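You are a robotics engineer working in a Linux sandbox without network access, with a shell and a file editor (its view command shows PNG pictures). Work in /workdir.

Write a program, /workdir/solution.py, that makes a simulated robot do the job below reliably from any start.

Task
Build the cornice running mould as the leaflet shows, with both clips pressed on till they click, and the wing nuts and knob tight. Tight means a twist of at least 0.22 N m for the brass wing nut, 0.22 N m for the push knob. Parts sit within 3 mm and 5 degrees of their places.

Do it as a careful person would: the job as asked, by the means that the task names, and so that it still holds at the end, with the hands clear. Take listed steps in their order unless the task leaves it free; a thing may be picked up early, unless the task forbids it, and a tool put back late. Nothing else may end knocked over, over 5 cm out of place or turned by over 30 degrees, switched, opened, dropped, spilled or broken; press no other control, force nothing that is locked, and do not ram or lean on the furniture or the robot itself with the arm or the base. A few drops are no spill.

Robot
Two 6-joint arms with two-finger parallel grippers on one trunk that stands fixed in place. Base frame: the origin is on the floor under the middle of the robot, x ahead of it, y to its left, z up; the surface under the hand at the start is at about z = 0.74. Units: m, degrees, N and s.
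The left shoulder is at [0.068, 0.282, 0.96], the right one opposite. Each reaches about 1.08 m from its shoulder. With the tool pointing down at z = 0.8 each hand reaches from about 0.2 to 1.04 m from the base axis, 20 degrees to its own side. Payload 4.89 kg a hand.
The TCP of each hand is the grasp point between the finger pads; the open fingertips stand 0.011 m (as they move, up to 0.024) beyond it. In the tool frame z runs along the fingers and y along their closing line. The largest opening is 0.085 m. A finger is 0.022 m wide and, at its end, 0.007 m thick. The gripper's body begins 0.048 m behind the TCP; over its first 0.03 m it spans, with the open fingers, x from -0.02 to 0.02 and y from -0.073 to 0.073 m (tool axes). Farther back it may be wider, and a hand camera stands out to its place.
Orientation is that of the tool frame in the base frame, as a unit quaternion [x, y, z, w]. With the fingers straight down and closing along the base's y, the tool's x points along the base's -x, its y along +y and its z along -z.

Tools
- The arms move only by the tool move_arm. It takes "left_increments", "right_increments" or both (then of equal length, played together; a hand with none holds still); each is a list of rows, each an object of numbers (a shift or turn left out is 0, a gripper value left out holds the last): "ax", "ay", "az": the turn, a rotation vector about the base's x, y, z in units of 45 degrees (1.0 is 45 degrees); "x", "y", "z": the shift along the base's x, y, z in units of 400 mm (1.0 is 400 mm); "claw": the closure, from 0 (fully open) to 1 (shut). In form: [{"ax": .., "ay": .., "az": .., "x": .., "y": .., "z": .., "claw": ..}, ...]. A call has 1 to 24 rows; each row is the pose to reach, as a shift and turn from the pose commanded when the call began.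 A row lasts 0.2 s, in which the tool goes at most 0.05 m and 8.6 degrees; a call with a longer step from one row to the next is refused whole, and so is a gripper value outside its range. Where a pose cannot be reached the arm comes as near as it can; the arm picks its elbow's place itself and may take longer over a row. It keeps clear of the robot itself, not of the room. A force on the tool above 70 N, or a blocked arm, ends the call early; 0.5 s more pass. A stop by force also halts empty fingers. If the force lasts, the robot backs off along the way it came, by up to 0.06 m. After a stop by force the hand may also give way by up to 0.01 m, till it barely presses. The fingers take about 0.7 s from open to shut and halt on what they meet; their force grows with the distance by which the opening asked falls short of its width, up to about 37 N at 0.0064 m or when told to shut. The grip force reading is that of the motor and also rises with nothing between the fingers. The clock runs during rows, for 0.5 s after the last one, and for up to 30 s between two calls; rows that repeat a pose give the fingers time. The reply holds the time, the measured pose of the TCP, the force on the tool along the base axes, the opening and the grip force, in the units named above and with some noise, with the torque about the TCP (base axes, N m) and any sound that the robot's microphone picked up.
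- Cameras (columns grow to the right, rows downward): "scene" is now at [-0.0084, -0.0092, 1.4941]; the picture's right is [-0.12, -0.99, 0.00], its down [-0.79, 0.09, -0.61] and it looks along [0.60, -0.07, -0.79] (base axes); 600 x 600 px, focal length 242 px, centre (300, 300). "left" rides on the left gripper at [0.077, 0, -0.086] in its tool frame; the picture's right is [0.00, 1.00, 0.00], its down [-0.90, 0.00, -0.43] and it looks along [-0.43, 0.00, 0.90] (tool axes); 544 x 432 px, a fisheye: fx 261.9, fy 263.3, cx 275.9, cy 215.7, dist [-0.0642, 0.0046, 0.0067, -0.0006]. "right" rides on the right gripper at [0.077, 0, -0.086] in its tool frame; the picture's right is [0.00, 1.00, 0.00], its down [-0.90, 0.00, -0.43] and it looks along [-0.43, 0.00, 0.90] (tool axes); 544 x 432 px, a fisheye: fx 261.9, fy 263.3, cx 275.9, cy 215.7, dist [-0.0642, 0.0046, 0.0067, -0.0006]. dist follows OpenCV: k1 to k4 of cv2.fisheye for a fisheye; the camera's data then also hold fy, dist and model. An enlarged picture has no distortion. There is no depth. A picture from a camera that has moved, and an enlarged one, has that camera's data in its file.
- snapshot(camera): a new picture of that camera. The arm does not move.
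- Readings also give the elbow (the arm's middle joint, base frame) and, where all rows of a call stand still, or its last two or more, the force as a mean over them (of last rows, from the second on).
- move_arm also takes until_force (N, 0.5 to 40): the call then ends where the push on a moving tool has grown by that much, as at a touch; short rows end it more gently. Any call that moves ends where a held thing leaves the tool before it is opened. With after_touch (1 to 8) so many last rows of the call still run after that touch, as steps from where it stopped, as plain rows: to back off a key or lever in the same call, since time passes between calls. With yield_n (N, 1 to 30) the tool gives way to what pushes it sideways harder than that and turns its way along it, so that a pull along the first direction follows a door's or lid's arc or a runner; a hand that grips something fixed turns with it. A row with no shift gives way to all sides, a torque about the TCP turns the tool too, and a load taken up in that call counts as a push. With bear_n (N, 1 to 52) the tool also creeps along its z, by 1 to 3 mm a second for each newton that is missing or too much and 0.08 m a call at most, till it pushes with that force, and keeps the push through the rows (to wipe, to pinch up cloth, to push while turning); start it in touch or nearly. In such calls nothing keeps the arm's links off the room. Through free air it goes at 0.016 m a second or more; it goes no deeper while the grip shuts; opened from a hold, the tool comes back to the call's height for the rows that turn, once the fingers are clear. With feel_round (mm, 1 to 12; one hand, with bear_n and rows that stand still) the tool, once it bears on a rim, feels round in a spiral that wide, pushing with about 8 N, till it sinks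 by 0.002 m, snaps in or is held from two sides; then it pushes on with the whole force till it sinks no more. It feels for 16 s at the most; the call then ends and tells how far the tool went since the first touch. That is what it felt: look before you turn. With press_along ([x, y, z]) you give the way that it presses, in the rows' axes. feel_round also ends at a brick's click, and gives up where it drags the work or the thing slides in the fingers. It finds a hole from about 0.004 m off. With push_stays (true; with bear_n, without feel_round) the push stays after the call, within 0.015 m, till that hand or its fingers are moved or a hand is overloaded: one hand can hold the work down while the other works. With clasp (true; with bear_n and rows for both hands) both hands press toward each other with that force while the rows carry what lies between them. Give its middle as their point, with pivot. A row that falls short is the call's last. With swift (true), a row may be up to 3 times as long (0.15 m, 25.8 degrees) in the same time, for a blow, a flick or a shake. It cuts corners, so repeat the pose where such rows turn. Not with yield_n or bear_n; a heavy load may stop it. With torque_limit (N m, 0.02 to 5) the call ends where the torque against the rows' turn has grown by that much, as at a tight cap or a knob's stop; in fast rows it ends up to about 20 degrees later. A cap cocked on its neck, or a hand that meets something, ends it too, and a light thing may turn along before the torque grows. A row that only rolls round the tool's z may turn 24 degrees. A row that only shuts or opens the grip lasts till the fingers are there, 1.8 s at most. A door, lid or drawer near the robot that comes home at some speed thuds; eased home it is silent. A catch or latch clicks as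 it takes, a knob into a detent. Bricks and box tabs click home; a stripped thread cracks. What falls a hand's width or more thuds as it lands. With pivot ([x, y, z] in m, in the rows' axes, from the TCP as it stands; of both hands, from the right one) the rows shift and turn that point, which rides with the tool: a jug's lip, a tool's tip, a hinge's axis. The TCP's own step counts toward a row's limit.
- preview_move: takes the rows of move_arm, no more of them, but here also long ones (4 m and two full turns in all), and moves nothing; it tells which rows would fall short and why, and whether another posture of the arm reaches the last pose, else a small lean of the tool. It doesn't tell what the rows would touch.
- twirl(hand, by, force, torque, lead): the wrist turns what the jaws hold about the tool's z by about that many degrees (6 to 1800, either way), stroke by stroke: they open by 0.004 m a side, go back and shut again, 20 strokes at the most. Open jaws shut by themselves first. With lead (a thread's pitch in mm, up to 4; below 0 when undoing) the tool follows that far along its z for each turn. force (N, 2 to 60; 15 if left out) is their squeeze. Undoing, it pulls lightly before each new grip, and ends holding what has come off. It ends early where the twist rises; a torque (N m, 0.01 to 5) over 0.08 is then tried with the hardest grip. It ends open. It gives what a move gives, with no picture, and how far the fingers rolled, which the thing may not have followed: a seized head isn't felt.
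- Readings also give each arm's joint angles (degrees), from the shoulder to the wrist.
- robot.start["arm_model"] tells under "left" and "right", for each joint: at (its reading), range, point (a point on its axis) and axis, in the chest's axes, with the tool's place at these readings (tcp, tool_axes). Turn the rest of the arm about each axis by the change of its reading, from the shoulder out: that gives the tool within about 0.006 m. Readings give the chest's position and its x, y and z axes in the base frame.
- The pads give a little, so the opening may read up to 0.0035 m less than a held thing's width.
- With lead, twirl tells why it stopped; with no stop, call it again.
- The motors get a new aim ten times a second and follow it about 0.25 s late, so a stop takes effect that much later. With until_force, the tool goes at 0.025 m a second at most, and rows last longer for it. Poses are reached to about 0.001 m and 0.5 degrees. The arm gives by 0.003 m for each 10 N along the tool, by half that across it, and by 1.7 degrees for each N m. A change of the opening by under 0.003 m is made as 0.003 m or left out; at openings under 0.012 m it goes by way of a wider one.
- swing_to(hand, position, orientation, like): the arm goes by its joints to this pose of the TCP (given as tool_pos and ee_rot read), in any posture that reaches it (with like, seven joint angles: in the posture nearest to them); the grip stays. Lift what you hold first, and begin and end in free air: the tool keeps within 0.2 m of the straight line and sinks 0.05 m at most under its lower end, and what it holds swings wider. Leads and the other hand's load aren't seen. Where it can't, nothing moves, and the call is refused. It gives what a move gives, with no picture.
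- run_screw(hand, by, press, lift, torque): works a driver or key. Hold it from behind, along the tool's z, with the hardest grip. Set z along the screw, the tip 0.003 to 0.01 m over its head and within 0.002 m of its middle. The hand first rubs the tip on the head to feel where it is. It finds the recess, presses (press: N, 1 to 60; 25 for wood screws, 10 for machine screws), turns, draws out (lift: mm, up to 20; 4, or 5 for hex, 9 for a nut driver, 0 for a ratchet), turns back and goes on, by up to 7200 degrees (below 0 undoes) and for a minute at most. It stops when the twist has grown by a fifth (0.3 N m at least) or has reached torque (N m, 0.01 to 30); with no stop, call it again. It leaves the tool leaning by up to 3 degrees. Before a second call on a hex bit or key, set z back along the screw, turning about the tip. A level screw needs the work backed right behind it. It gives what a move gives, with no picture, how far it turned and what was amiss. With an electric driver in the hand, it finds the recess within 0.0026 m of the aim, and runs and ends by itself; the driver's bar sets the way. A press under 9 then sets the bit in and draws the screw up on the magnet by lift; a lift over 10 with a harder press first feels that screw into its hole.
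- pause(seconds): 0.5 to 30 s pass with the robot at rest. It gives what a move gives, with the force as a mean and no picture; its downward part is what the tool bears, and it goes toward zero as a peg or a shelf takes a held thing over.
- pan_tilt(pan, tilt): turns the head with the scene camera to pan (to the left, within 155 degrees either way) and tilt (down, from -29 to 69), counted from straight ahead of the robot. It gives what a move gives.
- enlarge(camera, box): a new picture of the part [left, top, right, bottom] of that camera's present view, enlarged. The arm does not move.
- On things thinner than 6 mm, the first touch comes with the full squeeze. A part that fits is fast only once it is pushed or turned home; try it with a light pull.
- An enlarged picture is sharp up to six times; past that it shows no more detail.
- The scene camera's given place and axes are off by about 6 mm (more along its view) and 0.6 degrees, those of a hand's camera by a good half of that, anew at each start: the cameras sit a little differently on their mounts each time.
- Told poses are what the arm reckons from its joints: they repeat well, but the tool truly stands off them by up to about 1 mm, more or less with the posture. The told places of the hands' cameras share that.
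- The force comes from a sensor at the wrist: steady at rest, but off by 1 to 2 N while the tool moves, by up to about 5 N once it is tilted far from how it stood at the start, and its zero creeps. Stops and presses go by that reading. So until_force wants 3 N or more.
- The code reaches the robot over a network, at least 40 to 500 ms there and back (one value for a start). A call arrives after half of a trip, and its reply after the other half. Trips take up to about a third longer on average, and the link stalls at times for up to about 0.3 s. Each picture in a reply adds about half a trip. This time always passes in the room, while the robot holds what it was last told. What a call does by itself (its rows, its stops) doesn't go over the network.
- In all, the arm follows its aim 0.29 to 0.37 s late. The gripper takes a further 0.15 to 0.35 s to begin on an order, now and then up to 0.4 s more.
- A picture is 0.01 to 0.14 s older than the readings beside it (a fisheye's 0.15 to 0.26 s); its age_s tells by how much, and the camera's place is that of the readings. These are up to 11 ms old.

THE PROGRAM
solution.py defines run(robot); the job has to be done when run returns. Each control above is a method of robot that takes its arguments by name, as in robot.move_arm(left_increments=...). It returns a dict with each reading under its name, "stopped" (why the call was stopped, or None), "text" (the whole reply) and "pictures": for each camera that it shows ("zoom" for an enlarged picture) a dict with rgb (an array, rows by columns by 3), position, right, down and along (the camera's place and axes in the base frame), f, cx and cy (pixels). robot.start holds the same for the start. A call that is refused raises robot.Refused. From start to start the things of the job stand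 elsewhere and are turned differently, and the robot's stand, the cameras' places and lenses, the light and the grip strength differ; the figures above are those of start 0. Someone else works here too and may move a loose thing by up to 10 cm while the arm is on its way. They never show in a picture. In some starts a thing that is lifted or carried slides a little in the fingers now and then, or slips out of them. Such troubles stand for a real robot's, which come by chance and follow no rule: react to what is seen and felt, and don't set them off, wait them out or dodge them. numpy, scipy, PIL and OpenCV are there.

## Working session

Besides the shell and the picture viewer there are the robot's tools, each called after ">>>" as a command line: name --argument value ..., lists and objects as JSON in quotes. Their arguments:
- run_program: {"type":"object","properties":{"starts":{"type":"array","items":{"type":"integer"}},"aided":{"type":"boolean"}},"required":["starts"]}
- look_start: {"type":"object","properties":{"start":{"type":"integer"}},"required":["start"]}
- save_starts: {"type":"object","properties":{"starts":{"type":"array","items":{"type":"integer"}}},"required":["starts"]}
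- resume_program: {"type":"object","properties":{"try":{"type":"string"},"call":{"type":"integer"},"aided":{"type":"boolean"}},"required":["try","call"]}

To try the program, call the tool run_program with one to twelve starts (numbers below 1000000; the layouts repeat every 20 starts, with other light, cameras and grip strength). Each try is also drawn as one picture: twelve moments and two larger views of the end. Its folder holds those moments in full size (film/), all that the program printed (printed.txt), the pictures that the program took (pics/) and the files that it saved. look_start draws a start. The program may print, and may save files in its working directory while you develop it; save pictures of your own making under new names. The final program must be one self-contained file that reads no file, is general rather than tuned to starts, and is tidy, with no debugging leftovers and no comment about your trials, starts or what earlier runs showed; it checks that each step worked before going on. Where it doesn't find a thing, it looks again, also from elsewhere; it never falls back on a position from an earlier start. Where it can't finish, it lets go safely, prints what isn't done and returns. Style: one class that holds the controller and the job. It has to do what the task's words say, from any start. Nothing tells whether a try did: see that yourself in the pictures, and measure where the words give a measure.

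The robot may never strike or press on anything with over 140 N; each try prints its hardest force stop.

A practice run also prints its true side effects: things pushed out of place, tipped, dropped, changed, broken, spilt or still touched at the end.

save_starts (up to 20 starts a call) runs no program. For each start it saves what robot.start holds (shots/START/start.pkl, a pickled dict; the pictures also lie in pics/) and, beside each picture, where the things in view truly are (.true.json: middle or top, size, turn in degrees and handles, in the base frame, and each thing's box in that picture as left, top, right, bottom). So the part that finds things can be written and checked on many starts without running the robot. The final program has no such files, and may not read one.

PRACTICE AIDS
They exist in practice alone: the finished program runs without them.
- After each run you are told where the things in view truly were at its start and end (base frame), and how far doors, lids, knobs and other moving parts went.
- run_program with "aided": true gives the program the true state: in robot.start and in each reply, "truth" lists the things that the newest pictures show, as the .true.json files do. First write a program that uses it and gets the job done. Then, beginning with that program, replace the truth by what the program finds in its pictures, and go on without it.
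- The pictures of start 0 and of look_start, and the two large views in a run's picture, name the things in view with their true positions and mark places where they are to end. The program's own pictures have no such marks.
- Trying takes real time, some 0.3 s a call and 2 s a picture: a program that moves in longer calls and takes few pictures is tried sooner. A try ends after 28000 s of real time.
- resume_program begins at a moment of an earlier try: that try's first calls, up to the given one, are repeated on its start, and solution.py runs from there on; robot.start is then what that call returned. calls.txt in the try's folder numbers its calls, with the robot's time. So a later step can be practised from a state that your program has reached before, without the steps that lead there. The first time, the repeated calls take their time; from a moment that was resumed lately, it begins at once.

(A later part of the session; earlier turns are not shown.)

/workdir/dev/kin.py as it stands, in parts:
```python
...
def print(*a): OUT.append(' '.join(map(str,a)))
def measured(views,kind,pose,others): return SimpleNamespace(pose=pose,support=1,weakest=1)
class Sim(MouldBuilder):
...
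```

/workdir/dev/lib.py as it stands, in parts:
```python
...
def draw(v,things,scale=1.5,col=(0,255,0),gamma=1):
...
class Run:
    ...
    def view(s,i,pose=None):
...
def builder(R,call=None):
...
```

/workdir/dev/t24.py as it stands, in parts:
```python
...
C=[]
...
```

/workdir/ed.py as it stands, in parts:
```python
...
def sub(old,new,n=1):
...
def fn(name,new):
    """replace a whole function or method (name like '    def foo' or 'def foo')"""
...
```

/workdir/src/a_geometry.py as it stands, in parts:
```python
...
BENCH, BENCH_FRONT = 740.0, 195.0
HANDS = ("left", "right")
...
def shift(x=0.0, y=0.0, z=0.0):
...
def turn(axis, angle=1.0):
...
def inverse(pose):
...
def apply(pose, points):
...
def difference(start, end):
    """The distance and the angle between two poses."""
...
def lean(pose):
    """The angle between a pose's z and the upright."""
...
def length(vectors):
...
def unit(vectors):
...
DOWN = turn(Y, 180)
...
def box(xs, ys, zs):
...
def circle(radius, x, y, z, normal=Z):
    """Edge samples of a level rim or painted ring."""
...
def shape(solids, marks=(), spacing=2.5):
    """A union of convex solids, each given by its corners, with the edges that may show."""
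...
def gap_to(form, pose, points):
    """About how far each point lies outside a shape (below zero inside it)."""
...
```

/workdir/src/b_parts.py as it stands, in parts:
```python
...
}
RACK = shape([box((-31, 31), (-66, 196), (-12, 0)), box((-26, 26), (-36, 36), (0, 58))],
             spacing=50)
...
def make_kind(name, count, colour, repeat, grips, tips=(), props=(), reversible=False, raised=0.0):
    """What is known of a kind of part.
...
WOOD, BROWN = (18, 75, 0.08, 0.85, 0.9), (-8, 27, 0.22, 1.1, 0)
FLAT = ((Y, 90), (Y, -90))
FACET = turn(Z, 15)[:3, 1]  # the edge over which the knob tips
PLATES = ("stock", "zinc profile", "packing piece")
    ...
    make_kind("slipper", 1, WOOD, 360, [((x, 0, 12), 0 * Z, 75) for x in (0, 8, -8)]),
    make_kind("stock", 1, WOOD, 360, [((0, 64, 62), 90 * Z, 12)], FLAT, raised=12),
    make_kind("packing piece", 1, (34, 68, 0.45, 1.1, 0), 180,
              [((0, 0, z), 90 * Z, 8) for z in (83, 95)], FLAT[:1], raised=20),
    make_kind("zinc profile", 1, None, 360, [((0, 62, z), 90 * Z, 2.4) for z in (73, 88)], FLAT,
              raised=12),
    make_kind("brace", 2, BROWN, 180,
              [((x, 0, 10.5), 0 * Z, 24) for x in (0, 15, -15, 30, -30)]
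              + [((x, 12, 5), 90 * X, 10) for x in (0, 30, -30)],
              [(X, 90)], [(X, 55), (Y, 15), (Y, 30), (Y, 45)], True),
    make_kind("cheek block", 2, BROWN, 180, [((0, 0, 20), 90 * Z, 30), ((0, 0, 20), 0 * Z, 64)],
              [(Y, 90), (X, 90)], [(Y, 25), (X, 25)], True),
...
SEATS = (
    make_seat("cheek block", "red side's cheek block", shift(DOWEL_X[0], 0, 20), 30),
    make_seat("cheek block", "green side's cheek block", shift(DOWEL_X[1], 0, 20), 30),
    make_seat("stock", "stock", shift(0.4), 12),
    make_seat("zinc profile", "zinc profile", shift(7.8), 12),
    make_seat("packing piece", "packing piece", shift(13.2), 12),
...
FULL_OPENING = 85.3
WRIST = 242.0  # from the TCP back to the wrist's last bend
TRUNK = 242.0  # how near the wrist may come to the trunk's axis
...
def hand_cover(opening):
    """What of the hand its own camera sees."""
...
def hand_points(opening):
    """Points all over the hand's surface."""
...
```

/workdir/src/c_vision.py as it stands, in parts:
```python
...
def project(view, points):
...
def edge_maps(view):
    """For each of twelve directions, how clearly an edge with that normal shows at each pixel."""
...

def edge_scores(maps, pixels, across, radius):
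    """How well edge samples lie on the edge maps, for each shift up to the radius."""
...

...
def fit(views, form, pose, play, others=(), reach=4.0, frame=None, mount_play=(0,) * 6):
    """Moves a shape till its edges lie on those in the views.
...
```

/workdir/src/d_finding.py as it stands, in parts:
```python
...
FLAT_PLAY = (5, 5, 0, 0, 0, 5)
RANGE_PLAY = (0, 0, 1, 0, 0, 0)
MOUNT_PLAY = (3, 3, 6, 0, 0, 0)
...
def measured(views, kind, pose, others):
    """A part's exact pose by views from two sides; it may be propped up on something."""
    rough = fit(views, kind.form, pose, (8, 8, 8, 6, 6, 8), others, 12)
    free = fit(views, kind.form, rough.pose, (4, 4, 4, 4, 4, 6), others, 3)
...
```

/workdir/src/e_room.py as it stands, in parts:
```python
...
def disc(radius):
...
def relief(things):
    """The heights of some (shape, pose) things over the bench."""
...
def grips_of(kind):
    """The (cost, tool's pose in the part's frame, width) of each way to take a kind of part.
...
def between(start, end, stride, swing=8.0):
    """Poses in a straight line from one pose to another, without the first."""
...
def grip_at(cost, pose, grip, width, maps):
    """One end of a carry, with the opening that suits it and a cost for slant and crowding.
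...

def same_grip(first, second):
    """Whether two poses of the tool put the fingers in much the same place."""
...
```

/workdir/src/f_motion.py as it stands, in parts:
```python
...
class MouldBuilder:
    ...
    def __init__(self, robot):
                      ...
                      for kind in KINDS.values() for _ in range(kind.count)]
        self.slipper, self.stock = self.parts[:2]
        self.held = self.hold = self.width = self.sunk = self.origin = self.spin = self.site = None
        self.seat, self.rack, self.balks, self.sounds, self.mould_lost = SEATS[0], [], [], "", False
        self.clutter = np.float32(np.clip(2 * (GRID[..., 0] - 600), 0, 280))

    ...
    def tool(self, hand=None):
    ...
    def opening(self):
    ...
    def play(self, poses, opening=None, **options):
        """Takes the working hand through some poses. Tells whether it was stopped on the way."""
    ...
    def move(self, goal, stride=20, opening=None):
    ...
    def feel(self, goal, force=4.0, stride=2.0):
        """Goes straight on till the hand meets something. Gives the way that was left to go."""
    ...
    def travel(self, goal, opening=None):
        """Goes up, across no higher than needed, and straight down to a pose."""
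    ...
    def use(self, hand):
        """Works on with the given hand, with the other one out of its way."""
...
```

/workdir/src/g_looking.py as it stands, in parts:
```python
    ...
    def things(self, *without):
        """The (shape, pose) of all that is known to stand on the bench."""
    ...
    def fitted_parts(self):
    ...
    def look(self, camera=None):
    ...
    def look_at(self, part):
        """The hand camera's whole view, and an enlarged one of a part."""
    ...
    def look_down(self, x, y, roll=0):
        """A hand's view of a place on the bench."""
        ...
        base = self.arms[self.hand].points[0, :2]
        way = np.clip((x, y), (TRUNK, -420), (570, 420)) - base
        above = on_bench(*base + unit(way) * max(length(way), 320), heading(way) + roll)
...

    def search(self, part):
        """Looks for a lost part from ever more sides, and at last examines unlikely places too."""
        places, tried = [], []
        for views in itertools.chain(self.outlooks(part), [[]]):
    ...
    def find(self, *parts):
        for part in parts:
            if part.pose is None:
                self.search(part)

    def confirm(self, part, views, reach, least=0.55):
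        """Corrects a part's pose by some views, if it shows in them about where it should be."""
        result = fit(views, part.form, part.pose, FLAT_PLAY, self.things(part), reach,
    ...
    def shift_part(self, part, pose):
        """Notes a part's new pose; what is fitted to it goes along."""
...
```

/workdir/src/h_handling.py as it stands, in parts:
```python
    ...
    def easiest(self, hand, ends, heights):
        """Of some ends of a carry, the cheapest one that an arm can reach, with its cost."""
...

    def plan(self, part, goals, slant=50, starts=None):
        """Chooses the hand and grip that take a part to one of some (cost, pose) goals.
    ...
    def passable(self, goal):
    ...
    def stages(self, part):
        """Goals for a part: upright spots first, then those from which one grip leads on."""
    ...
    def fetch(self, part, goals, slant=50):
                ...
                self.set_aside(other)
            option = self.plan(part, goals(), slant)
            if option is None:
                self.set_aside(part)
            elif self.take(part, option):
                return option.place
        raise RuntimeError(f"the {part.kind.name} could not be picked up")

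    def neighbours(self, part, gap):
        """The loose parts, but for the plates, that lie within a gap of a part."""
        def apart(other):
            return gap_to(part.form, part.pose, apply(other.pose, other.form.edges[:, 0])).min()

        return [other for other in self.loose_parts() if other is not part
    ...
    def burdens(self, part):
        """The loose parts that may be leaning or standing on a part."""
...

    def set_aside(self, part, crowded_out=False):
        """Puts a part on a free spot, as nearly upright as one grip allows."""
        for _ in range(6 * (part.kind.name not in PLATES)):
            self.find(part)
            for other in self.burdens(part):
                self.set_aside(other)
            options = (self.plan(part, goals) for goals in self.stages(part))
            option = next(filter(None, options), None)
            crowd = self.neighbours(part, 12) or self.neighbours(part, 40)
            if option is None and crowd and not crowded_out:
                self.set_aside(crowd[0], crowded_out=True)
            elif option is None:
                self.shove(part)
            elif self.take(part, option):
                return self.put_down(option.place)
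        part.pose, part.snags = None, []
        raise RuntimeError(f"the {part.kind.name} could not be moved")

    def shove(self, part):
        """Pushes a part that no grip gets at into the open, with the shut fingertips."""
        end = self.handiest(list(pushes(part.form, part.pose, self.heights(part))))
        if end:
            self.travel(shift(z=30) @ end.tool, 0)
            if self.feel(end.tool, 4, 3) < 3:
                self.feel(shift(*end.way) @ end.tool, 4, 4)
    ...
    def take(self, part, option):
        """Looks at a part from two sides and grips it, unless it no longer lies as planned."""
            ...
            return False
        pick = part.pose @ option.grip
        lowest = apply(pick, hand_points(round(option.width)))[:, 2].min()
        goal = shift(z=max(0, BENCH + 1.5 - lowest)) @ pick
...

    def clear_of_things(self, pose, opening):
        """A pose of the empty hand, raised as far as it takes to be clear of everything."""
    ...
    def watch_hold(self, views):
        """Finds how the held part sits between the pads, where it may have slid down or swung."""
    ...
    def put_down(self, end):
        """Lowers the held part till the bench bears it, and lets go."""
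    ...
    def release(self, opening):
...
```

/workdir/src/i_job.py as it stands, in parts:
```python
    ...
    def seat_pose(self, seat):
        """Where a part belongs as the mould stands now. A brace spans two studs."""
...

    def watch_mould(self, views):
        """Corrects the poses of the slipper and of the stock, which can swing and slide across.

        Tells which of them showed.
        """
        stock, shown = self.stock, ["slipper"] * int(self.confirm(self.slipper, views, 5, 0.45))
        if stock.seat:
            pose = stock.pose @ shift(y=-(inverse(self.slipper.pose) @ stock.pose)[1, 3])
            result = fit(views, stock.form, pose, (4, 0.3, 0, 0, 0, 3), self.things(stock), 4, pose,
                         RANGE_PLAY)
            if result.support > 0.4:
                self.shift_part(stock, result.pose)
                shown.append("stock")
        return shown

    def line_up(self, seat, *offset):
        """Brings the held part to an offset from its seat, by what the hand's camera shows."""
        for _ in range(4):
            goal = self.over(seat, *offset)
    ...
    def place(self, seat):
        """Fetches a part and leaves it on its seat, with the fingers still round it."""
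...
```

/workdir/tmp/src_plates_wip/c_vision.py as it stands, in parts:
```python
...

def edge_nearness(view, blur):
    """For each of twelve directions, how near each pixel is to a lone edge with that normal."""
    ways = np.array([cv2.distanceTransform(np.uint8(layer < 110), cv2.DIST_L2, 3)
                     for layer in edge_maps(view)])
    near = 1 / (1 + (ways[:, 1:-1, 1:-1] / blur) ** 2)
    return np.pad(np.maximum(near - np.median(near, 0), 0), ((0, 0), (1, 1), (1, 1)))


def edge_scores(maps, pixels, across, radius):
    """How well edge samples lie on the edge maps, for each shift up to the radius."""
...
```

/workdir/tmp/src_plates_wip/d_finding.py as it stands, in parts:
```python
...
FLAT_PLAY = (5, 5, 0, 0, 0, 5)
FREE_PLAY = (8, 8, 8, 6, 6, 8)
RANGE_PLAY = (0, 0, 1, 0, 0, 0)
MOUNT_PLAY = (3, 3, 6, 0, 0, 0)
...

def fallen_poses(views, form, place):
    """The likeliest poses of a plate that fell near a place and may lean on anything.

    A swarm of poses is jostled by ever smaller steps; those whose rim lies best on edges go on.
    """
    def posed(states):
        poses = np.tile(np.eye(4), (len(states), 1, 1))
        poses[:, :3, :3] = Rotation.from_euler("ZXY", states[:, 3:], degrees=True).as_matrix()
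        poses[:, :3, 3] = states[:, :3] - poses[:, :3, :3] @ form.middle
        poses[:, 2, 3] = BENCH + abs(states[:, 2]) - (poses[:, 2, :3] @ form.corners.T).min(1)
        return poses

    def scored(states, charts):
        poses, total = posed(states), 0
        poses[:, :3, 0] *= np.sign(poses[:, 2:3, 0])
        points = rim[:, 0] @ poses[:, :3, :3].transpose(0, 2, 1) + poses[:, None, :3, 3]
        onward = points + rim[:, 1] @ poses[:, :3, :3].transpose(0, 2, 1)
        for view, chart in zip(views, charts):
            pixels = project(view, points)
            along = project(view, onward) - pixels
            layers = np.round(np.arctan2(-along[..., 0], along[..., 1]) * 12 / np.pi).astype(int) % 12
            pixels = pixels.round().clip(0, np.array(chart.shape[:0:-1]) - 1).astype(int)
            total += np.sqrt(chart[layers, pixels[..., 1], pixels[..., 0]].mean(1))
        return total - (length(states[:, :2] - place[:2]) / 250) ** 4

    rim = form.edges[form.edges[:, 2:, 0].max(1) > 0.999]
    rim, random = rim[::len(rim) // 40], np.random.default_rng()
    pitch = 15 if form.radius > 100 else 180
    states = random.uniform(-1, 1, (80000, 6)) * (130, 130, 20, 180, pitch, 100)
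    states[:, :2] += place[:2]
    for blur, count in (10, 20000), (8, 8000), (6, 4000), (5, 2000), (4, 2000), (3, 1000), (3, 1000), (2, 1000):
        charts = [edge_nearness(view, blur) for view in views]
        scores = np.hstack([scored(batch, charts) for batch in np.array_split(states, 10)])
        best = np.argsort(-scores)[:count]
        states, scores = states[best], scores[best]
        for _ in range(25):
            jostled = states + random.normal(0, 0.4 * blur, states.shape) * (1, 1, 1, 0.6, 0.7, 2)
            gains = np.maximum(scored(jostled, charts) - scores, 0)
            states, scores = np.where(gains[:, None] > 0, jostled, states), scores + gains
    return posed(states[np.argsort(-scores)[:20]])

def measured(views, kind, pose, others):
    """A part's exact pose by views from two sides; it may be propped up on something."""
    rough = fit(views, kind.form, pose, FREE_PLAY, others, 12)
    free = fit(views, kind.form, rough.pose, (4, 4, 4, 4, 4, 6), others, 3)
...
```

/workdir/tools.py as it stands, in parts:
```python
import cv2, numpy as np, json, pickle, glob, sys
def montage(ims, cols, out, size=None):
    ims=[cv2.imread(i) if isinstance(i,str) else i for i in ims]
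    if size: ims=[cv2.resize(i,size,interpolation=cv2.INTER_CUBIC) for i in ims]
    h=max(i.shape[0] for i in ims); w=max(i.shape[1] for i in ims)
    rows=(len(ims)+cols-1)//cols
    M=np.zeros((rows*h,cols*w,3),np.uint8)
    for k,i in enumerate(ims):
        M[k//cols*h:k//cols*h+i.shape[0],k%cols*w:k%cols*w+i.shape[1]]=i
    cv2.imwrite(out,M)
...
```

View /workdir/tmp/a.png

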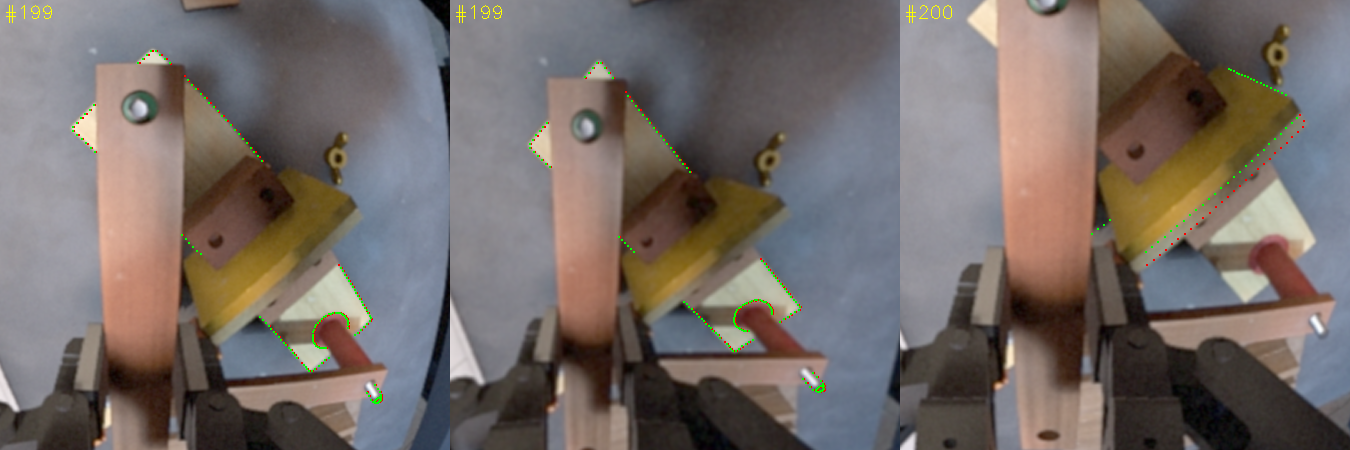

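```bash
cd /workdir && cat > tmp/e.py <<'E'
from ed import *
fn("    def watch_mould",'''
    def watch_mould(self, views):
        """Corrects the poses of the slipper and of the stock. Tells which of them showed.

        The stock can swing a little, and slide across till the packing wedges it.
        """
        stock, shown = self.stock, ["slipper"] * int(self.confirm(self.slipper, views, 5, 0.45))
        if stock.seat:
            into = inverse(self.slipper.pose)
            pose = stock.pose @ shift(y=-(into @ stock.pose)[1, 3])
            result = fit(views, stock.form, pose, (4, 0.3, 0, 0, 0, 3), self.things(stock), 4, pose,
                         RANGE_PLAY)
            impossible = shown and self.packing.seat and abs((into @ result.pose)[0, 3]) > 2.5
            if result.support > 0.4:
                self.shift_part(stock, pose if impossible else result.pose)
                shown.append("stock")
        return shown
''')
sub("self.slipper, self.stock = self.parts[:2]","self.slipper, self.stock, self.packing = self.parts[:3]")
E
PYTHONPATH=. python3 tmp/e.py; rm -rf tmp/src_before_plates; cp -r src tmp/src_before_plates; cat dev/t24.py | cut -c1-240; tail -n 22 dev/x_plates.py | cut -c1-200; ls runs | grep 027
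```

```text
__name__='x'; exec(open('/workdir/dev/t21.py').read())
import inspect
SRC=open('src/d_finding.py').read(); SRC=SRC[SRC.index('def fallen_poses'):SRC.index('def measured')]
NEAR=open('src/c_vision.py').read(); SRC+=NEAR[NEAR.index('def edge_nearness'):NEAR.index('def edge_scores')]
C=[]
for name,R,m,part,i,true,tilt in cases([f'027_start{s}' for s in (23,24,27,28)]):
    C.append(([R.view(i),R.view(i+2)],part.form,true,m.things()))
def trial(tag,*subs):
    s=SRC
    for a,b in subs: assert a in s,a; s=s.replace(a,b)
    exec(s,globals()); t=time.time(); out=[]
    for V,f,true,O in C:
        res=[fit(V,f,p,FREE_PLAY,O,8) for p in fallen_poses(V,f,V[0].tool[:3,3]-(30,0,0))]
        res=[fit(V,f,r.pose,FREE_PLAY,O,3) if r.support>.4 else r for r in res]
        ok=[length(apply(r.pose,f.middle)-true)<5 for r in res]; e=np.array([evidence(r) for r in res]); ok=np.array(ok)
        out.append(f"{ok.argmax() if ok.any() else '-'}({max(e[ok],default=0):.0f}/{max(e[~ok]):.0f})")
    print(tag,' '.join(out),f'{(time.time()-t)/12:.0f}s',flush=True)
exec(open(sys.argv[1]).read())
        if 'truth' in s.robot.start:
            for t in s.robot.snapshot(camera='scene')['truth'] + s.robot.snapshot(camera=s.hand)['truth']:
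                if KIND.get(t['name']) == s.held.kind.name: log('   TRUTH', t['centre'], t['yaw'], t['tilt'])
        s.check_grip(); poses = poses[k - 1:]
    return _follow(s, poses, opening)
Dev.follow = _follow2
import builtins
def print(*a, **k):
    if 'file' in k or not str(a[0]).startswith('Setback'): builtins.print(*a, **k)
    else: log(*a)
def _set_out(s):
    s.site = s.slipper.pose; s.clear_site = lambda *a: None
    for seat in SEATS[2:5]:
        s.seat = seat; s.save('x')
        try: s.place(seat)
        except RuntimeError as e: s.let_go()
        part = [p for p in s.parts if p.kind.name == seat.name][0]
        if part.last is not None: s.look_down(*part.last[:2] + (30, 0))
        s.overview()
    raise KeyboardInterrupt
Dev.set_out = _set_out
def judge(d): pass
027_start23
027_start24
027_start27
027_start28
```

```bash
cd /workdir && python3 - <<'E'
exec(open('/workdir/dev/lib.py').read())
R=Run('029_start74'); ids=[i for i,v in enumerate(R.V) if 258<v[5]<275]; print([(i,R.V[i][1],R.V[i][5]) for i in ids])
ims=[cv2.resize((255*(R.view(i).rgb[...,::-1].clip(0,255)/255)**.7).astype('u1'),(600,480)) for i in ids[:2]]
cv2.imwrite('/workdir/tmp/a.png',np.hstack(ims))
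E
```

```text
[(85, 'left', 262), (86, 'left', 264), (87, 'left', 265), (88, 'left', 267), (89, 'left', 268), (90, 'scene', 271), (91, 'scene', 272), (92, 'scene', 273), (93, 'scene', 274)]
```

View /workdir/tmp/a.png

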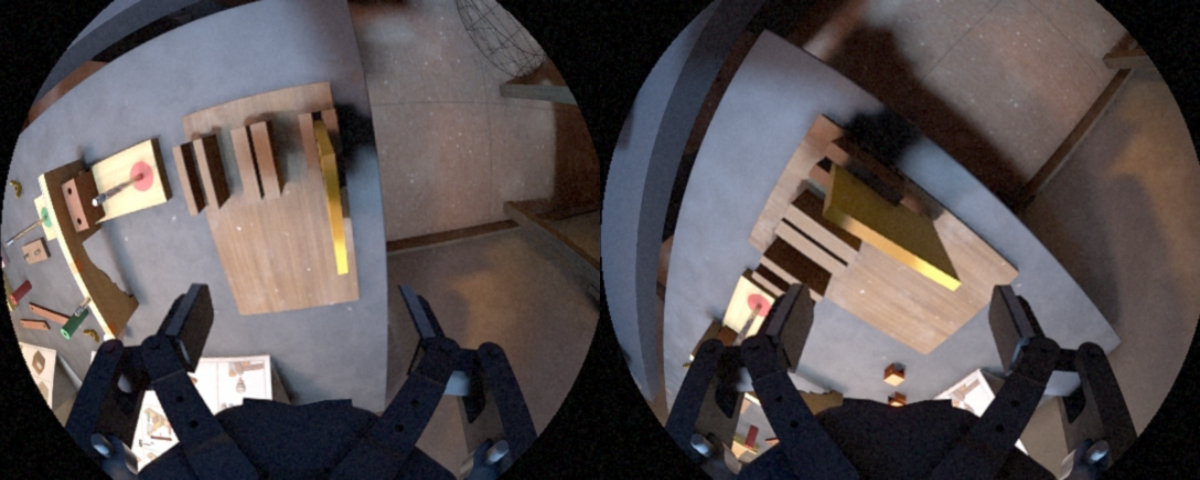

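```bash
cd /workdir && cat dev/t21.py | cut -c1-220 | head -16; cat > tmp/e.py <<'E'
from ed import *
sub('''def edge_scores(maps''','''def edge_nearness(view, blur):
    """For each of twelve directions, how near each pixel is to a lone edge with that normal."""
    ways = np.array([cv2.distanceTransform(np.uint8(layer < 110), cv2.DIST_L2, 3)
                     for layer in edge_maps(view)])
    near = 1 / (1 + (ways[:, 1:-1, 1:-1] / blur) ** 2)
    return np.pad(np.maximum(near - np.median(near, 0), 0), ((0, 0), (1, 1), (1, 1)))


def edge_scores(maps''')
sub('''RANGE_PLAY = (0''','''FREE_PLAY = (8, 8, 8, 6, 6, 8)
RANGE_PLAY = (0''')
sub("pose, (8, 8, 8, 6, 6, 8), others","pose, FREE_PLAY, others")
sub('''def measured(views''','''def fallen_poses(views, form, place):
    """The likeliest poses of a plate that fell near a place and may lean on anything.

    A swarm of poses is jostled by ever smaller steps; those whose rim lies best on edges go on.
    """
    def posed(states):
        poses = np.tile(np.eye(4), (len(states), 1, 1))
        poses[:, :3, :3] = Rotation.from_euler("ZXY", states[:, 3:], degrees=True).as_matrix()
        poses[:, :3, 3] = states[:, :3] - poses[:, :3, :3] @ form.middle
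        poses[:, 2, 3] = BENCH + abs(states[:, 2]) - (poses[:, 2, :3] @ form.corners.T).min(1)
        return poses

    def scored(states, charts):
        poses, total = posed(states), 0
        poses[:, :3, 0] *= np.sign(poses[:, 2:3, 0])
        points = rim[:, 0] @ poses[:, :3, :3].transpose(0, 2, 1) + poses[:, None, :3, 3]
        onward = points + rim[:, 1] @ poses[:, :3, :3].transpose(0, 2, 1)
        for view, chart in zip(views, charts):
            pixels = project(view, points)
            along = project(view, onward) - pixels
            layers = np.round(np.arctan2(-along[..., 0], along[..., 1]) * 12 / np.pi).astype(int) % 12
            pixels = pixels.round().clip(0, np.array(chart.shape[:0:-1]) - 1).astype(int)
            total += np.sqrt(chart[layers, pixels[..., 1], pixels[..., 0]].mean(1))
        return total - (length(states[:, :2] - place[:2]) / 250) ** 4

    rim = form.edges[form.edges[:, 2:, 0].max(1) > 0.999]
    rim, random = rim[::len(rim) // 40], np.random.default_rng()
    pitch = 15 if form.radius > 100 else 180
    states = random.uniform(-1, 1, (80000, 6)) * (130, 130, 20, 180, pitch, 100)
    states[:, :2] += place[:2]
    for blur, count in (10, 20000), (8, 8000), (6, 4000), (5, 2000), (4, 2000), (3, 1000), (3, 1000), (2, 1000):
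        charts = [edge_nearness(view, blur) for view in views]
        scores = np.hstack([scored(batch, charts) for batch in np.array_split(states, 10)])
        best = np.argsort(-scores)[:count]
        states, scores = states[best], scores[best]
        for _ in range(8):
            jostled = states + random.normal(0, 0.4 * blur, states.shape) * (1, 1, 1, 0.6, 0.7, 2)
            gains = np.maximum(scored(jostled, charts) - scores, 0)
            states, scores = np.where(gains[:, None] > 0, jostled, states), scores + gains
    poses = []
    for pose in posed(states[np.argsort(-scores)]):
        if len(poses) < 60 and all(max(difference(pose, other)) > 10 for other in poses):
            poses.append(pose)
    return poses


def measured(views''')
E
PYTHONPATH=. python3 tmp/e.py; sed -i 's/max(e\[~ok\])/max(e[~ok],default=0)/' dev/t24.py; echo "trial('base')" > tmp/tr1.py; timeout 560 python3 dev/t24.py tmp/tr1.py
```

```text
exec(open('/workdir/dev/lib.py').read())
import re
cv2.setNumThreads(1)
def fm(f,p): c=apply(p,f.middle); return f"({c[0]:.0f},{c[1]:.0f},{c[2]:.0f} l{lean(p):.0f})"
def cases(names):
  for name in names:
    R=Run(name); L=open(R.dir+'/dev.txt').read().split('\n'); known={}
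    for n,l in enumerate(L):
        if 'DROP' not in l: continue
        a=int(l.split()[0][1:]); kind=re.search(r'DROP ([a-z ]*) \d',l)[1]; T=re.findall(r'-?[\d.]+',[x for x in L[n:] if 'TRUTH' in x][0].split('TRUTH')[1]); true=np.array(T[:3],float)*1000
        m=builder(R,a); m.seat=[s for s in SEATS if s.name==kind][0]
        for p in m.parts:
            if p.kind.name in known: p.pose=known[p.kind.name]
        part=[p for p in m.parts if p.kind.name==kind][0]; part.pose=None
        i=[i for i,v in enumerate(R.V) if a+4<v[5]][0]
        yield name,R,m,part,i,true,T[-1]
base 0(230/-8) 0(171/101) -(0/53) 11(162/20) 0(144/103) 20(-15/61) 13(231/-7) -(0/103) 0(141/58) 2(193/-1) -(0/105) 26(109/17) 8s
```

```bash
cd /workdir && grep -c "def fallen_poses\|def edge_nearness" src/*.py | paste -s && cat > tmp/tr2.py <<'E'
ims=[]
for k in (2,5,7,10):
    V,f,true,O=C[k]; v=V[0]; im=(255*(v.rgb[...,::-1].clip(0,255)/255)**.7).astype('u1').copy()
    cv2.circle(im,tuple(int(x) for x in project(v,true)),4,(0,0,255),-1); ims.append(im); print(k,true,V[0].tool[:3,3],[w.camera for w in V])
cv2.imwrite('/workdir/tmp/a.png',np.vstack([np.hstack(ims[:2]),np.hstack(ims[2:])]))
E
python3 dev/t24.py tmp/tr2.py
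```

```text
src/a_geometry.py:0	src/b_parts.py:0	src/c_vision.py:1	src/d_finding.py:1	src/e_room.py:0	src/f_motion.py:0	src/g_looking.py:0	src/h_handling.py:0	src/i_job.py:0
2 [375. 391. 795.] [414.  350.5 949. ] ['left', 'scene']
5 [395. 354. 797.] [413.5 355.2 949.9] ['left', 'scene']
7 [443. 269. 814.] [479.3 267.5 950.2] ['left', 'scene']
10 [452. 132. 809.] [475.9 121.2 949.7] ['left', 'scene']
```

View /workdir/tmp/a.png

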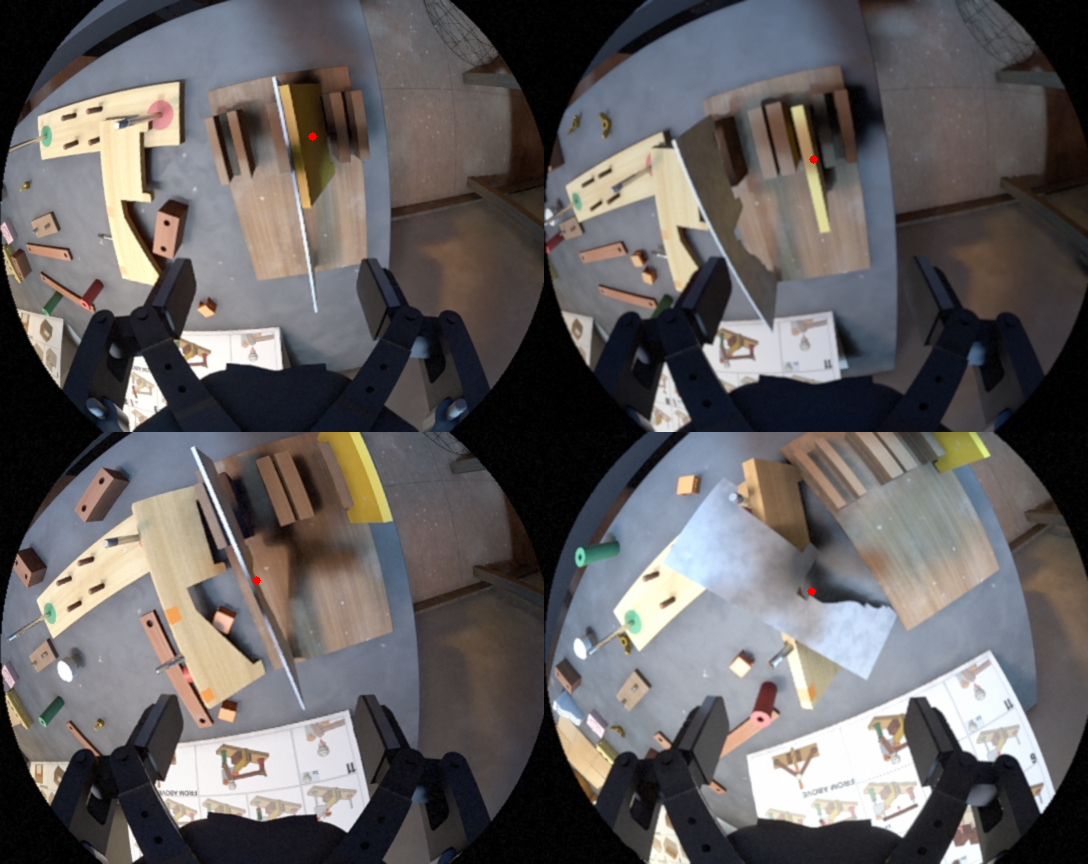

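```bash
cd /workdir && python3 - <<'E'
exec(open('/workdir/dev/lib.py').read())
R=Run('029_start74'); m=builder(R,258)
def rack(t,h=50,w=12,l=30): return shape([box((s*t,s*(t+w)),(-l,l),(0,h)) for s in (-1,1)],spacing=3)
V=[R.view(i) for i in (85,86,88)]
for (f,p),t0 in zip(m.rack,(7.5,5.5,2.7)):
    best=max(((fit(V,rack(t,h,w,l),p,(3,3,0,0,0,1),(),3).support,t,h,w,l) for t in (t0-.7,t0+.5) for h in (44,50,56) for w in (10,12,14) for l in (25,30,34)))
    print(best)
T=[(shape(RACK.solids,spacing=2),p) for f,p in m.rack]
cv2.imwrite('/workdir/tmp/a.png',np.hstack([draw(v,T,2,gamma=.7)[100:620,280:800] for v in V[:2]]))
E
```

```text
(np.float64(0.7690826831284902), 6.8, 44, 10, 34)
(np.float64(0.5591894862200041), 6.0, 44, 10, 30)
(np.float64(0.7520372643329089), 2.0, 44, 14, 34)
```

View /workdir/tmp/a.png

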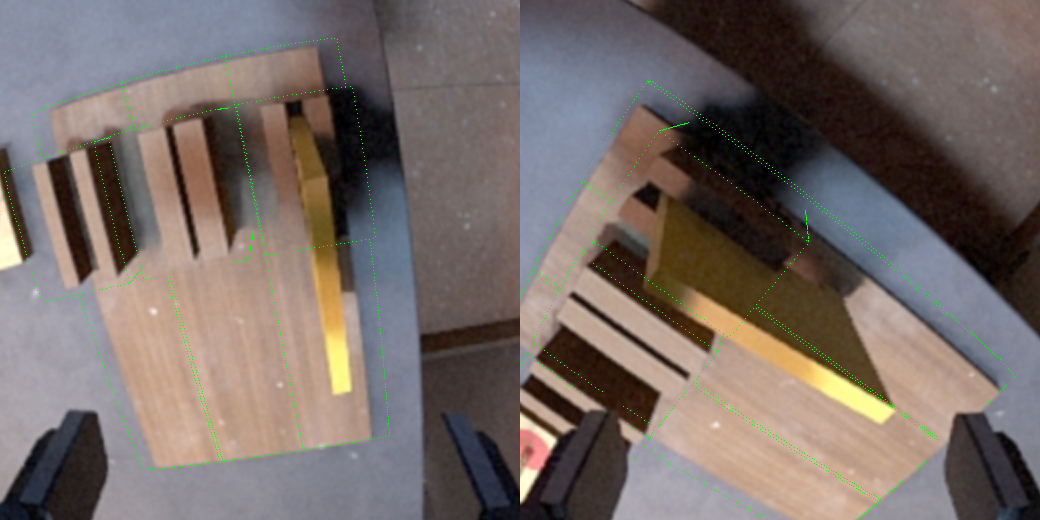

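```bash
cd /workdir && python3 - <<'E'
exec(open('/workdir/dev/lib.py').read())
R=Run('029_start74'); m=builder(R,258)
V=[R.view(i) for i in (85,86,88,91)]
def rack(h,o,l): return shape([box((x+s*t,x+s*o),(-l,l),(0,h)) for s in (-1,1) for x,t in ((0,6.8),(-60,2))],spacing=3)
p=m.rack[0][1]
res=sorted(((round(float(fit(V,rack(h,o,l),p,(3,3,0,0,0,1),(),3).support),2),h,o,l) for h in (38,41,44,47) for o in (15.5,16.5,17.5) for l in (32,33.5,35)),reverse=True); print(res[:5])
def board(a,b,c): return shape([box((-120-a,a),(b,c),(-12,0))],spacing=4)
res=sorted(((round(float(fit(V,board(a,b,c),p,(.1,.1,0,0,0,.1),(),1).support),2),a,b,c) for a in (20,22,25,28) for b in (-57,-60,-63,-66) for c in (187,190,193,196)),reverse=True); print(res[:4])
print([ (inverse(p)@q)[:3,3] for f,q in m.rack])
E
```

```text
[(0.7, 47, 15.5, 35), (0.7, 44, 15.5, 35), (0.68, 47, 15.5, 33.5), (0.67, 44, 15.5, 33.5), (0.66, 47, 16.5, 33.5)]
[(0.62, 20, -63, 196), (0.58, 20, -63, 193), (0.56, 20, -60, 196), (0.56, 20, -66, 196)]
[array([0., 0., 0.]), array([-120.39,   -0.68,    0.  ]), array([-59.83,  -0.44,   0.  ])]
```

```bash
cd /workdir && cat > tmp/e.py <<'E'
from ed import *
sub('''RACK = shape([box((-31, 31), (-66, 196), (-12, 0)), box((-26, 26), (-36, 36), (0, 58))],''',
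    '''RACK = shape([box((-31, 31), (-66, 196), (-12, 0)), box((-19, 19), (-36, 36), (0, 47))],''')
s=open('src/b_parts.py').read()
a=s.index('    make_kind("stock"'); b=s.index('    make_kind("brace"')
s=s[:a]+'''    make_kind("stock", 1, WOOD, 360,
              [((0, y, 62), 90 * Z, 12) for y in (64, 88, 145)]
              + [((x, y, 52.5), 90 * X, 65) for y in (10, -20) for x in (-4, 4)], raised=12),
    make_kind("packing piece", 1, (34, 68, 0.45, 1.1, 0), 180,
              [((0, y, z), 90 * Z, 8) for y, z in ((0, 83), (0, 95), (30, 83), (-30, 83))]
              + [((x, y, 59), 90 * X, 78) for y in (22, -22) for x in (-6, 6)], raised=20),
    make_kind("zinc profile", 1, None, 360,
              [((0, y, z), 90 * Z, 2.4) for y, z in ((62, 73), (62, 88), (88, 73), (145, 73))]
              + [((x, y, 52.5), 90 * X, 65) for y in (10, -20) for x in (-8, 8)], raised=12),
'''+s[b:]
s=s.replace('FLAT = ((Y, 90), (Y, -90))\n','')
open('src/b_parts.py','w').write(s)
sub('''    def search(self, part):
        """Looks for a lost part from ever more sides, and at last examines unlikely places too."""
''','''    def seek_plate(self, part):
        """Looks from three sides for a lost plate, around where it was last."""
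        views = [self.look_down(*part.last[:2] + aside, roll)
                 for aside, roll in (((10, -60), 50), ((-30, 0), 0), ((10, 60), -50))]
        for spread in 40, 130, 130, 200:
            fits = [fit(views, part.form, pose, FREE_PLAY, self.things()[len(self.rack):], 6)
                    for pose in fallen_poses(views, part.form, part.last, spread)]
            best = max((measured(views, part.kind, result.pose, self.things())
                        for result in sorted(fits, key=evidence)[-8:]), key=evidence)
            if best.support > 0.58 and best.weakest > 0.4:
                part.pose = best.pose
                return

    def search(self, part):
        """Looks for a lost part from ever more sides, and at last examines unlikely places too."""
''')
sub('''        for part in parts:
            if part.pose is None:
                self.search(part)
''','''        for part in parts:
            if part.pose is None and part.last is not None and part.kind.name in PLATES:
                self.seek_plate(part)
            if part.pose is None:
                self.search(part)
''')
sub("def fallen_poses(views, form, place):","def fallen_poses(views, form, place, spread):")
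sub("* (130, 130, 20, 180, pitch, 100)","* (spread, spread, 30, 180, pitch, 100)")
sub("np.clip((x, y), (TRUNK, -420), (570, 420))","np.clip((x, y), (TRUNK, -420), (570, 540))")
fn("    def plan",'''
    def options(self, part, goals, slant=50, starts=None):
        """The hands and grips that take a part to one of some (cost, pose) goals, the best first.

        It starts from where it lies, or from the best of some (cost, pose) starts.
        """
        ignored = [other for other in self.fitted_parts()
                   if part is self.slipper or other.kind.name == "zinc profile"]
        known = relief(self.things(part, *ignored))
        maps = np.array([cv2.erode(known, disc(2))] + [
            cv2.dilate(heights, disc(margin))
            for heights, margin in itertools.product((known, self.clutter), (2, 10))])
        broad = cv2.dilate(np.maximum(known, self.clutter), disc(60))
        starts = [(cost, pose @ twin) for cost, pose in starts or [(0, part.pose)]
                  for twin in part.kind.twins]
        options, flattest = [], 68 if part.kind.name in PLATES else 50
        for cost, grip, width in grips_of(part.kind):
            picks = [start for start in starts if lean(start[1] @ grip @ DOWN) < flattest
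                     and not any(same_grip(start[1] @ grip, snag) for snag in part.snags)]
            places = [goal for goal in goals if lean(goal[1] @ grip @ DOWN) < slant]
            if picks and places:
                ends = [[grip_at(*end, grip, width, maps) for end in side]
                        for side in (picks, places)]
                for hand in HANDS:
                    (first, pick), (last, place) = (self.easiest(hand, side, broad)
                                                    for side in ends)
                    if pick and place:
                        options.append(SimpleNamespace(
                            cost=cost + first + last + 0.3 * (hand != self.hand), hand=hand,
                            grip=grip, width=width, pick=pick, place=place))
        return sorted(options, key=lambda option: option.cost)

    def plan(self, part, goals, slant=50, starts=None):
        """The best option that the robot itself finds in reach, if any. Its hand is put to use."""
        for option in self.options(part, goals, slant, starts)[:8]:
            self.use(option.hand)
            if self.passable(option.pick.tool) and self.passable(option.place.tool):
                return option
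        return None
''')
sub('''            option = self.plan(part, goals(), slant)
            if option is None:
                self.set_aside(part)
            elif self.take(part, option):
                return option.place
''','''            option = self.plan(part, goals(), slant)
            if option is None and part.kind.name in PLATES:
                option = self.plan(part, meetings(part.form))
                if option is None:
                    self.make_room(part)
                elif self.take(part, option):
                    return self.hand_over(option.place, goals())
            elif option is None:
                self.set_aside(part)
            elif self.take(part, option):
                return option.place
''')
fn("    def set_aside",'''
    def set_aside(self, part, crowded_out=False):
        """Puts a part on a free spot, as nearly upright as one grip allows."""
        for _ in range(6):
            self.find(part)
            for other in self.burdens(part):
                self.set_aside(other)
            options = (self.plan(part, goals) for goals in self.stages(part))
            option = next(filter(None, options), None)
            if option is None:
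                self.make_room(part, crowded_out)
            elif self.take(part, option):
                return self.put_down(option.place)
        part.pose, part.snags = None, []
        raise RuntimeError(f"the {part.kind.name} could not be moved")

    def make_room(self, part, crowded_out=False):
        """Frees a part that no grip gets at, by moving a neighbour or else pushing it."""
        crowd = self.neighbours(part, 12) or self.neighbours(part, 40)
        if crowd and not crowded_out:
            self.set_aside(crowd[0], crowded_out=True)
        else:
            self.shove(part)
''')
sub('''"""Pushes a part that no grip gets at into the open, with the shut fingertips."""''','''"""Pushes a part into the open with the shut fingertips."""''')
s=open('src/h_handling.py').read()
a=s.index('        pick = part.pose @ option.grip\n'); b=s.index('    def clear_of_things')
s=s[:a]+'''        self.reach_round(part, option)
        self.grasp(part, option)
        self.origin, self.origin.pose = option.pick, part.pose
        if part.kind.name in PLATES:
            self.origin = self.slots.setdefault(part.kind.name, self.origin)
        self.feel(shift(z=14) @ self.aim[self.hand], 20, 5)
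        return True

    def reach_round(self, part, option):
        """Brings the open fingers down round a part, as steeply as their pads allow."""
        pick = part.pose @ option.grip
        lowest = apply(pick, hand_points(round(option.width)))[:, 2].min()
        floor = min(BENCH + 1.5, apply(part.pose, part.form.corners)[:, 2].max() - 3)
        goal = shift(z=max(0, floor - lowest)) @ pick
        up = unit(Z - goal[2, 1] * goal[:3, 1])
        above = shift(*up * (self.tool()[2, 3] - goal[2, 3])) @ goal
        if lean(goal @ DOWN) > 5:
            self.travel(self.clear_of_things(above, option.pick.opening))
        else:
            self.move(above)
        if any(self.feel(shift(*up * back) @ goal, 5, 4) > 2.5
               for back in ((35, 0) if up[2] < 0.99 else (0,))):
            raise RuntimeError(f"the fingers met something on the way to the {part.kind.name}")

    def grasp(self, part, option):
        self.play([self.aim[self.hand]], 0)
        if not max(option.width - 4, 1) < self.opening() < option.width + 2:
            raise RuntimeError(f"the fingers did not close on the {part.kind.name}")
        offset = (inverse(self.tool()) @ part.pose @ option.grip)[:3, 3] * (1, 0, 1)
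        self.held, self.hold = part, shift(*offset) @ inverse(option.grip)
        self.width, self.sunk, part.snags = option.width, 0.0, []

    def hand_over(self, meeting, goals):
        """Passes a plate that is held by its edges to the other hand. Returns the goal chosen."""
        def clear(option):
            points = apply(option.pick.tool, hand_points(round(option.pick.opening)))
            return gap_to(hand_cover(85), self.tool(), points).min() > 5

        part, giver = self.held, self.hand
        self.travel(meeting.tool)
        views = self.look_at(part)
        self.watch_hold(views)
        option = next((option for option in self.options(part, goals, 3)
                       if option.hand != giver and clear(option)), None)
        if option is None:
            raise RuntimeError(f"the other hand cannot take the {part.kind.name}")
        self.held, self.hand = None, option.hand
        try:
            self.travel(option.pick.tool @ shift(z=-170), option.pick.opening)
            self.move(option.pick.tool @ shift(z=-60))
            part.pose = fit(views + [self.look()], part.form, part.pose, (3,) * 6).pose
            self.feel(part.pose @ option.grip, 5, 4)
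            self.grasp(part, option)
        finally:
            keeper = option.hand if self.held else giver
            self.held, self.hand = None, HANDS[keeper == HANDS[0]]
            self.release(FULL_OPENING if self.hand == giver else option.pick.opening)
            self.play(between(self.aim[self.hand], self.aim[self.hand] @ shift(z=-170), 15))
            self.use(keeper)
            self.held = part
        return option.place

'''+s[b:]
open('src/h_handling.py','w').write(s)
sub('''def same_grip(''','''def meetings(form):
    """The (cost, pose) of the places in the air where a plate can pass from hand to hand."""
    return [(0, shift(450, 85 * side, BENCH + 230) @ turn(X, 45 * side) @ turn(Z, yaw)
             @ shift(*-form.middle)) for side in (-1, 1) for yaw in (-90, 90)]


def same_grip(''')
sub('''        self.seat, self.rack, self.balks, self.sounds, self.mould_lost = SEATS[0], [], [], "", False
''','''        self.rack, self.slots, self.balks = [], {}, []
        self.seat, self.sounds, self.mould_lost = SEATS[0], "", False
''')
E
PYTHONPATH=. python3 tmp/e.py; cat > dev/t29.py <<'E'
exec(open('/workdir/dev/lib.py').read())
R=Run('029_start74'); m=builder(R,258); m.hand='left'
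for part in m.parts[1:4]:
  for q in m.parts[1:4]: q.seat=None; q.pose=None
  for yaw,tip in ((-90,90),(-90,-90),(-60,90),(-120,-90),(0,90),(170,90),(90,90)):
    P=turn(Z,yaw)@turn(Y,tip)@shift(*-part.form.middle); P=shift(420,-190,BENCH-apply(P,part.form.corners)[:,2].min())@P
    for q in m.parts[4:]:
        if not q.seat: q.pose=None
    part.pose=P; o=m.plan(part,meetings(part.form))
    if not o: print(part.kind.name,yaw,tip,None); continue
    part.pose=o.place.pose; seat=[s for s in SEATS if s.name==part.kind.name][0]; goal=shift(z=22*(seat.name!='stock'))@m.seat_pose(seat)
    os_=[(p,gap_to(hand_cover(85),o.place.tool,apply(p.pick.tool,hand_points(round(p.pick.opening)))).min()) for p in m.options(part,[(0,goal@s) for s in seat.spins],3) if p.hand!=o.hand]
    print(part.kind.name,yaw,tip,o.hand,round(o.cost,1),'w',o.width,'lean',round(lean(o.pick.tool@DOWN)),apply(o.place.tool,-WRIST*Z).round(),[(round(float(p.cost),1),int(p.grip[1,3]),int(g)) for p,g in os_[:4]])
E
python3 dev/t29.py
```

```text
stock -90 90 left 6.0 w 65 lean 0 [ 365.  270. 1145.] [(4.9, 64, 36), (5.3, 88, 36), (5.7, 145, 50), (6.6, 64, 34)]
stock -90 -90 right 6.0 w 65 lean 0 [ 365. -270. 1145.] [(4.8, 64, 36), (5.1, 88, 36), (5.5, 145, 50), (6.5, 64, 34)]
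stock -60 90 left 6.7 w 65 lean 0 [ 365.  270. 1145.] [(4.9, 64, 36), (5.3, 88, 36), (5.7, 145, 50), (6.6, 64, 34)]
stock -120 -90 right 7.9 w 65 lean 0 [ 365. -270. 1145.] [(4.8, 64, 36), (5.1, 88, 36), (5.5, 145, 50), (6.5, 64, 34)]
stock 0 90 right 6.2 w 65 lean 0 [ 535. -270. 1145.] [(5.6, 64, 36), (5.7, 64, 34), (5.8, 88, 36), (6.1, 88, 34)]
stock 170 90 right 9.5 w 65 lean 15 [ 601. -266. 1141.] [(5.6, 64, 36), (5.7, 64, 34), (5.8, 88, 36), (6.1, 88, 39)]
stock 90 90 right 5.0 w 65 lean 0 [ 505. -270. 1145.] [(5.6, 64, 16), (5.7, 64, 16), (5.8, 88, 36), (6.1, 88, 34)]
packing piece -90 90 left 14.0 w 78 lean 0 [ 472.  259. 1153.] [(4.9, 0, -6), (4.9, 0, -6), (5.1, 0, -5), (5.1, 0, -5)]
packing piece -90 -90 right 13.4 w 78 lean 0 [ 428. -259. 1153.] [(4.7, 0, -6), (4.7, 0, -6), (5.0, 0, -5), (5.0, 0, -5)]
packing piece -60 90 left 14.2 w 78 lean 0 [ 472.  259. 1153.] [(4.9, 0, -6), (4.9, 0, -6), (5.1, 0, -5), (5.1, 0, -5)]
packing piece -120 -90 right 13.5 w 78 lean 0 [ 428. -259. 1153.] [(4.7, 0, -6), (4.7, 0, -6), (5.0, 0, -5), (5.0, 0, -5)]
packing piece 0 90 right 13.9 w 78 lean 0 [ 428. -259. 1153.] [(4.7, 0, -6), (4.7, 0, -6), (5.0, 0, -5), (5.0, 0, -5)]
packing piece 170 90 right 10.0 w 78 lean 0 [ 428. -259. 1153.] [(4.7, 0, -6), (4.7, 0, -6), (5.0, 0, -5), (5.0, 0, -5)]
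packing piece 90 90 right 13.1 w 78 lean 0 [ 428. -259. 1153.] [(4.7, 0, -6), (4.7, 0, -6), (5.0, 0, -5), (5.0, 0, -5)]
zinc profile -90 90 left 6.7 w 65 lean 0 [ 365.  261. 1160.] [(4.9, 62, 43), (5.2, 62, 44), (5.5, 88, 47), (5.9, 145, 50)]
zinc profile -90 -90 right 6.3 w 65 lean 0 [ 365. -261. 1160.] [(4.7, 62, 43), (5.0, 62, 44), (5.4, 88, 47), (5.8, 145, 50)]
zinc profile -60 90 right 7.6 w 65 lean 0 [ 535. -261. 1160.] [(5.6, 62, 43), (5.7, 62, 43), (5.9, 62, 44), (5.9, 62, 44)]
zinc profile -120 -90 right 11.4 w 65 lean 0 [ 365. -261. 1160.] [(4.7, 62, 43), (5.0, 62, 44), (5.4, 88, 47), (5.8, 145, 50)]
zinc profile 0 90 right 6.6 w 65 lean 0 [ 535. -261. 1160.] [(5.6, 62, 43), (5.7, 62, 43), (5.9, 62, 44), (5.9, 62, 44)]
zinc profile 170 90 right 11.7 w 65 lean 0 [ 535. -261. 1160.] [(5.6, 62, 43), (5.7, 62, 43), (5.9, 62, 44), (5.9, 62, 44)]
zinc profile 90 90 right 5.4 w 65 lean 0 [ 505. -261. 1160.] [(5.6, 62, 14), (5.7, 62, 14), (5.9, 62, 16), (5.9, 62, 16)]
```

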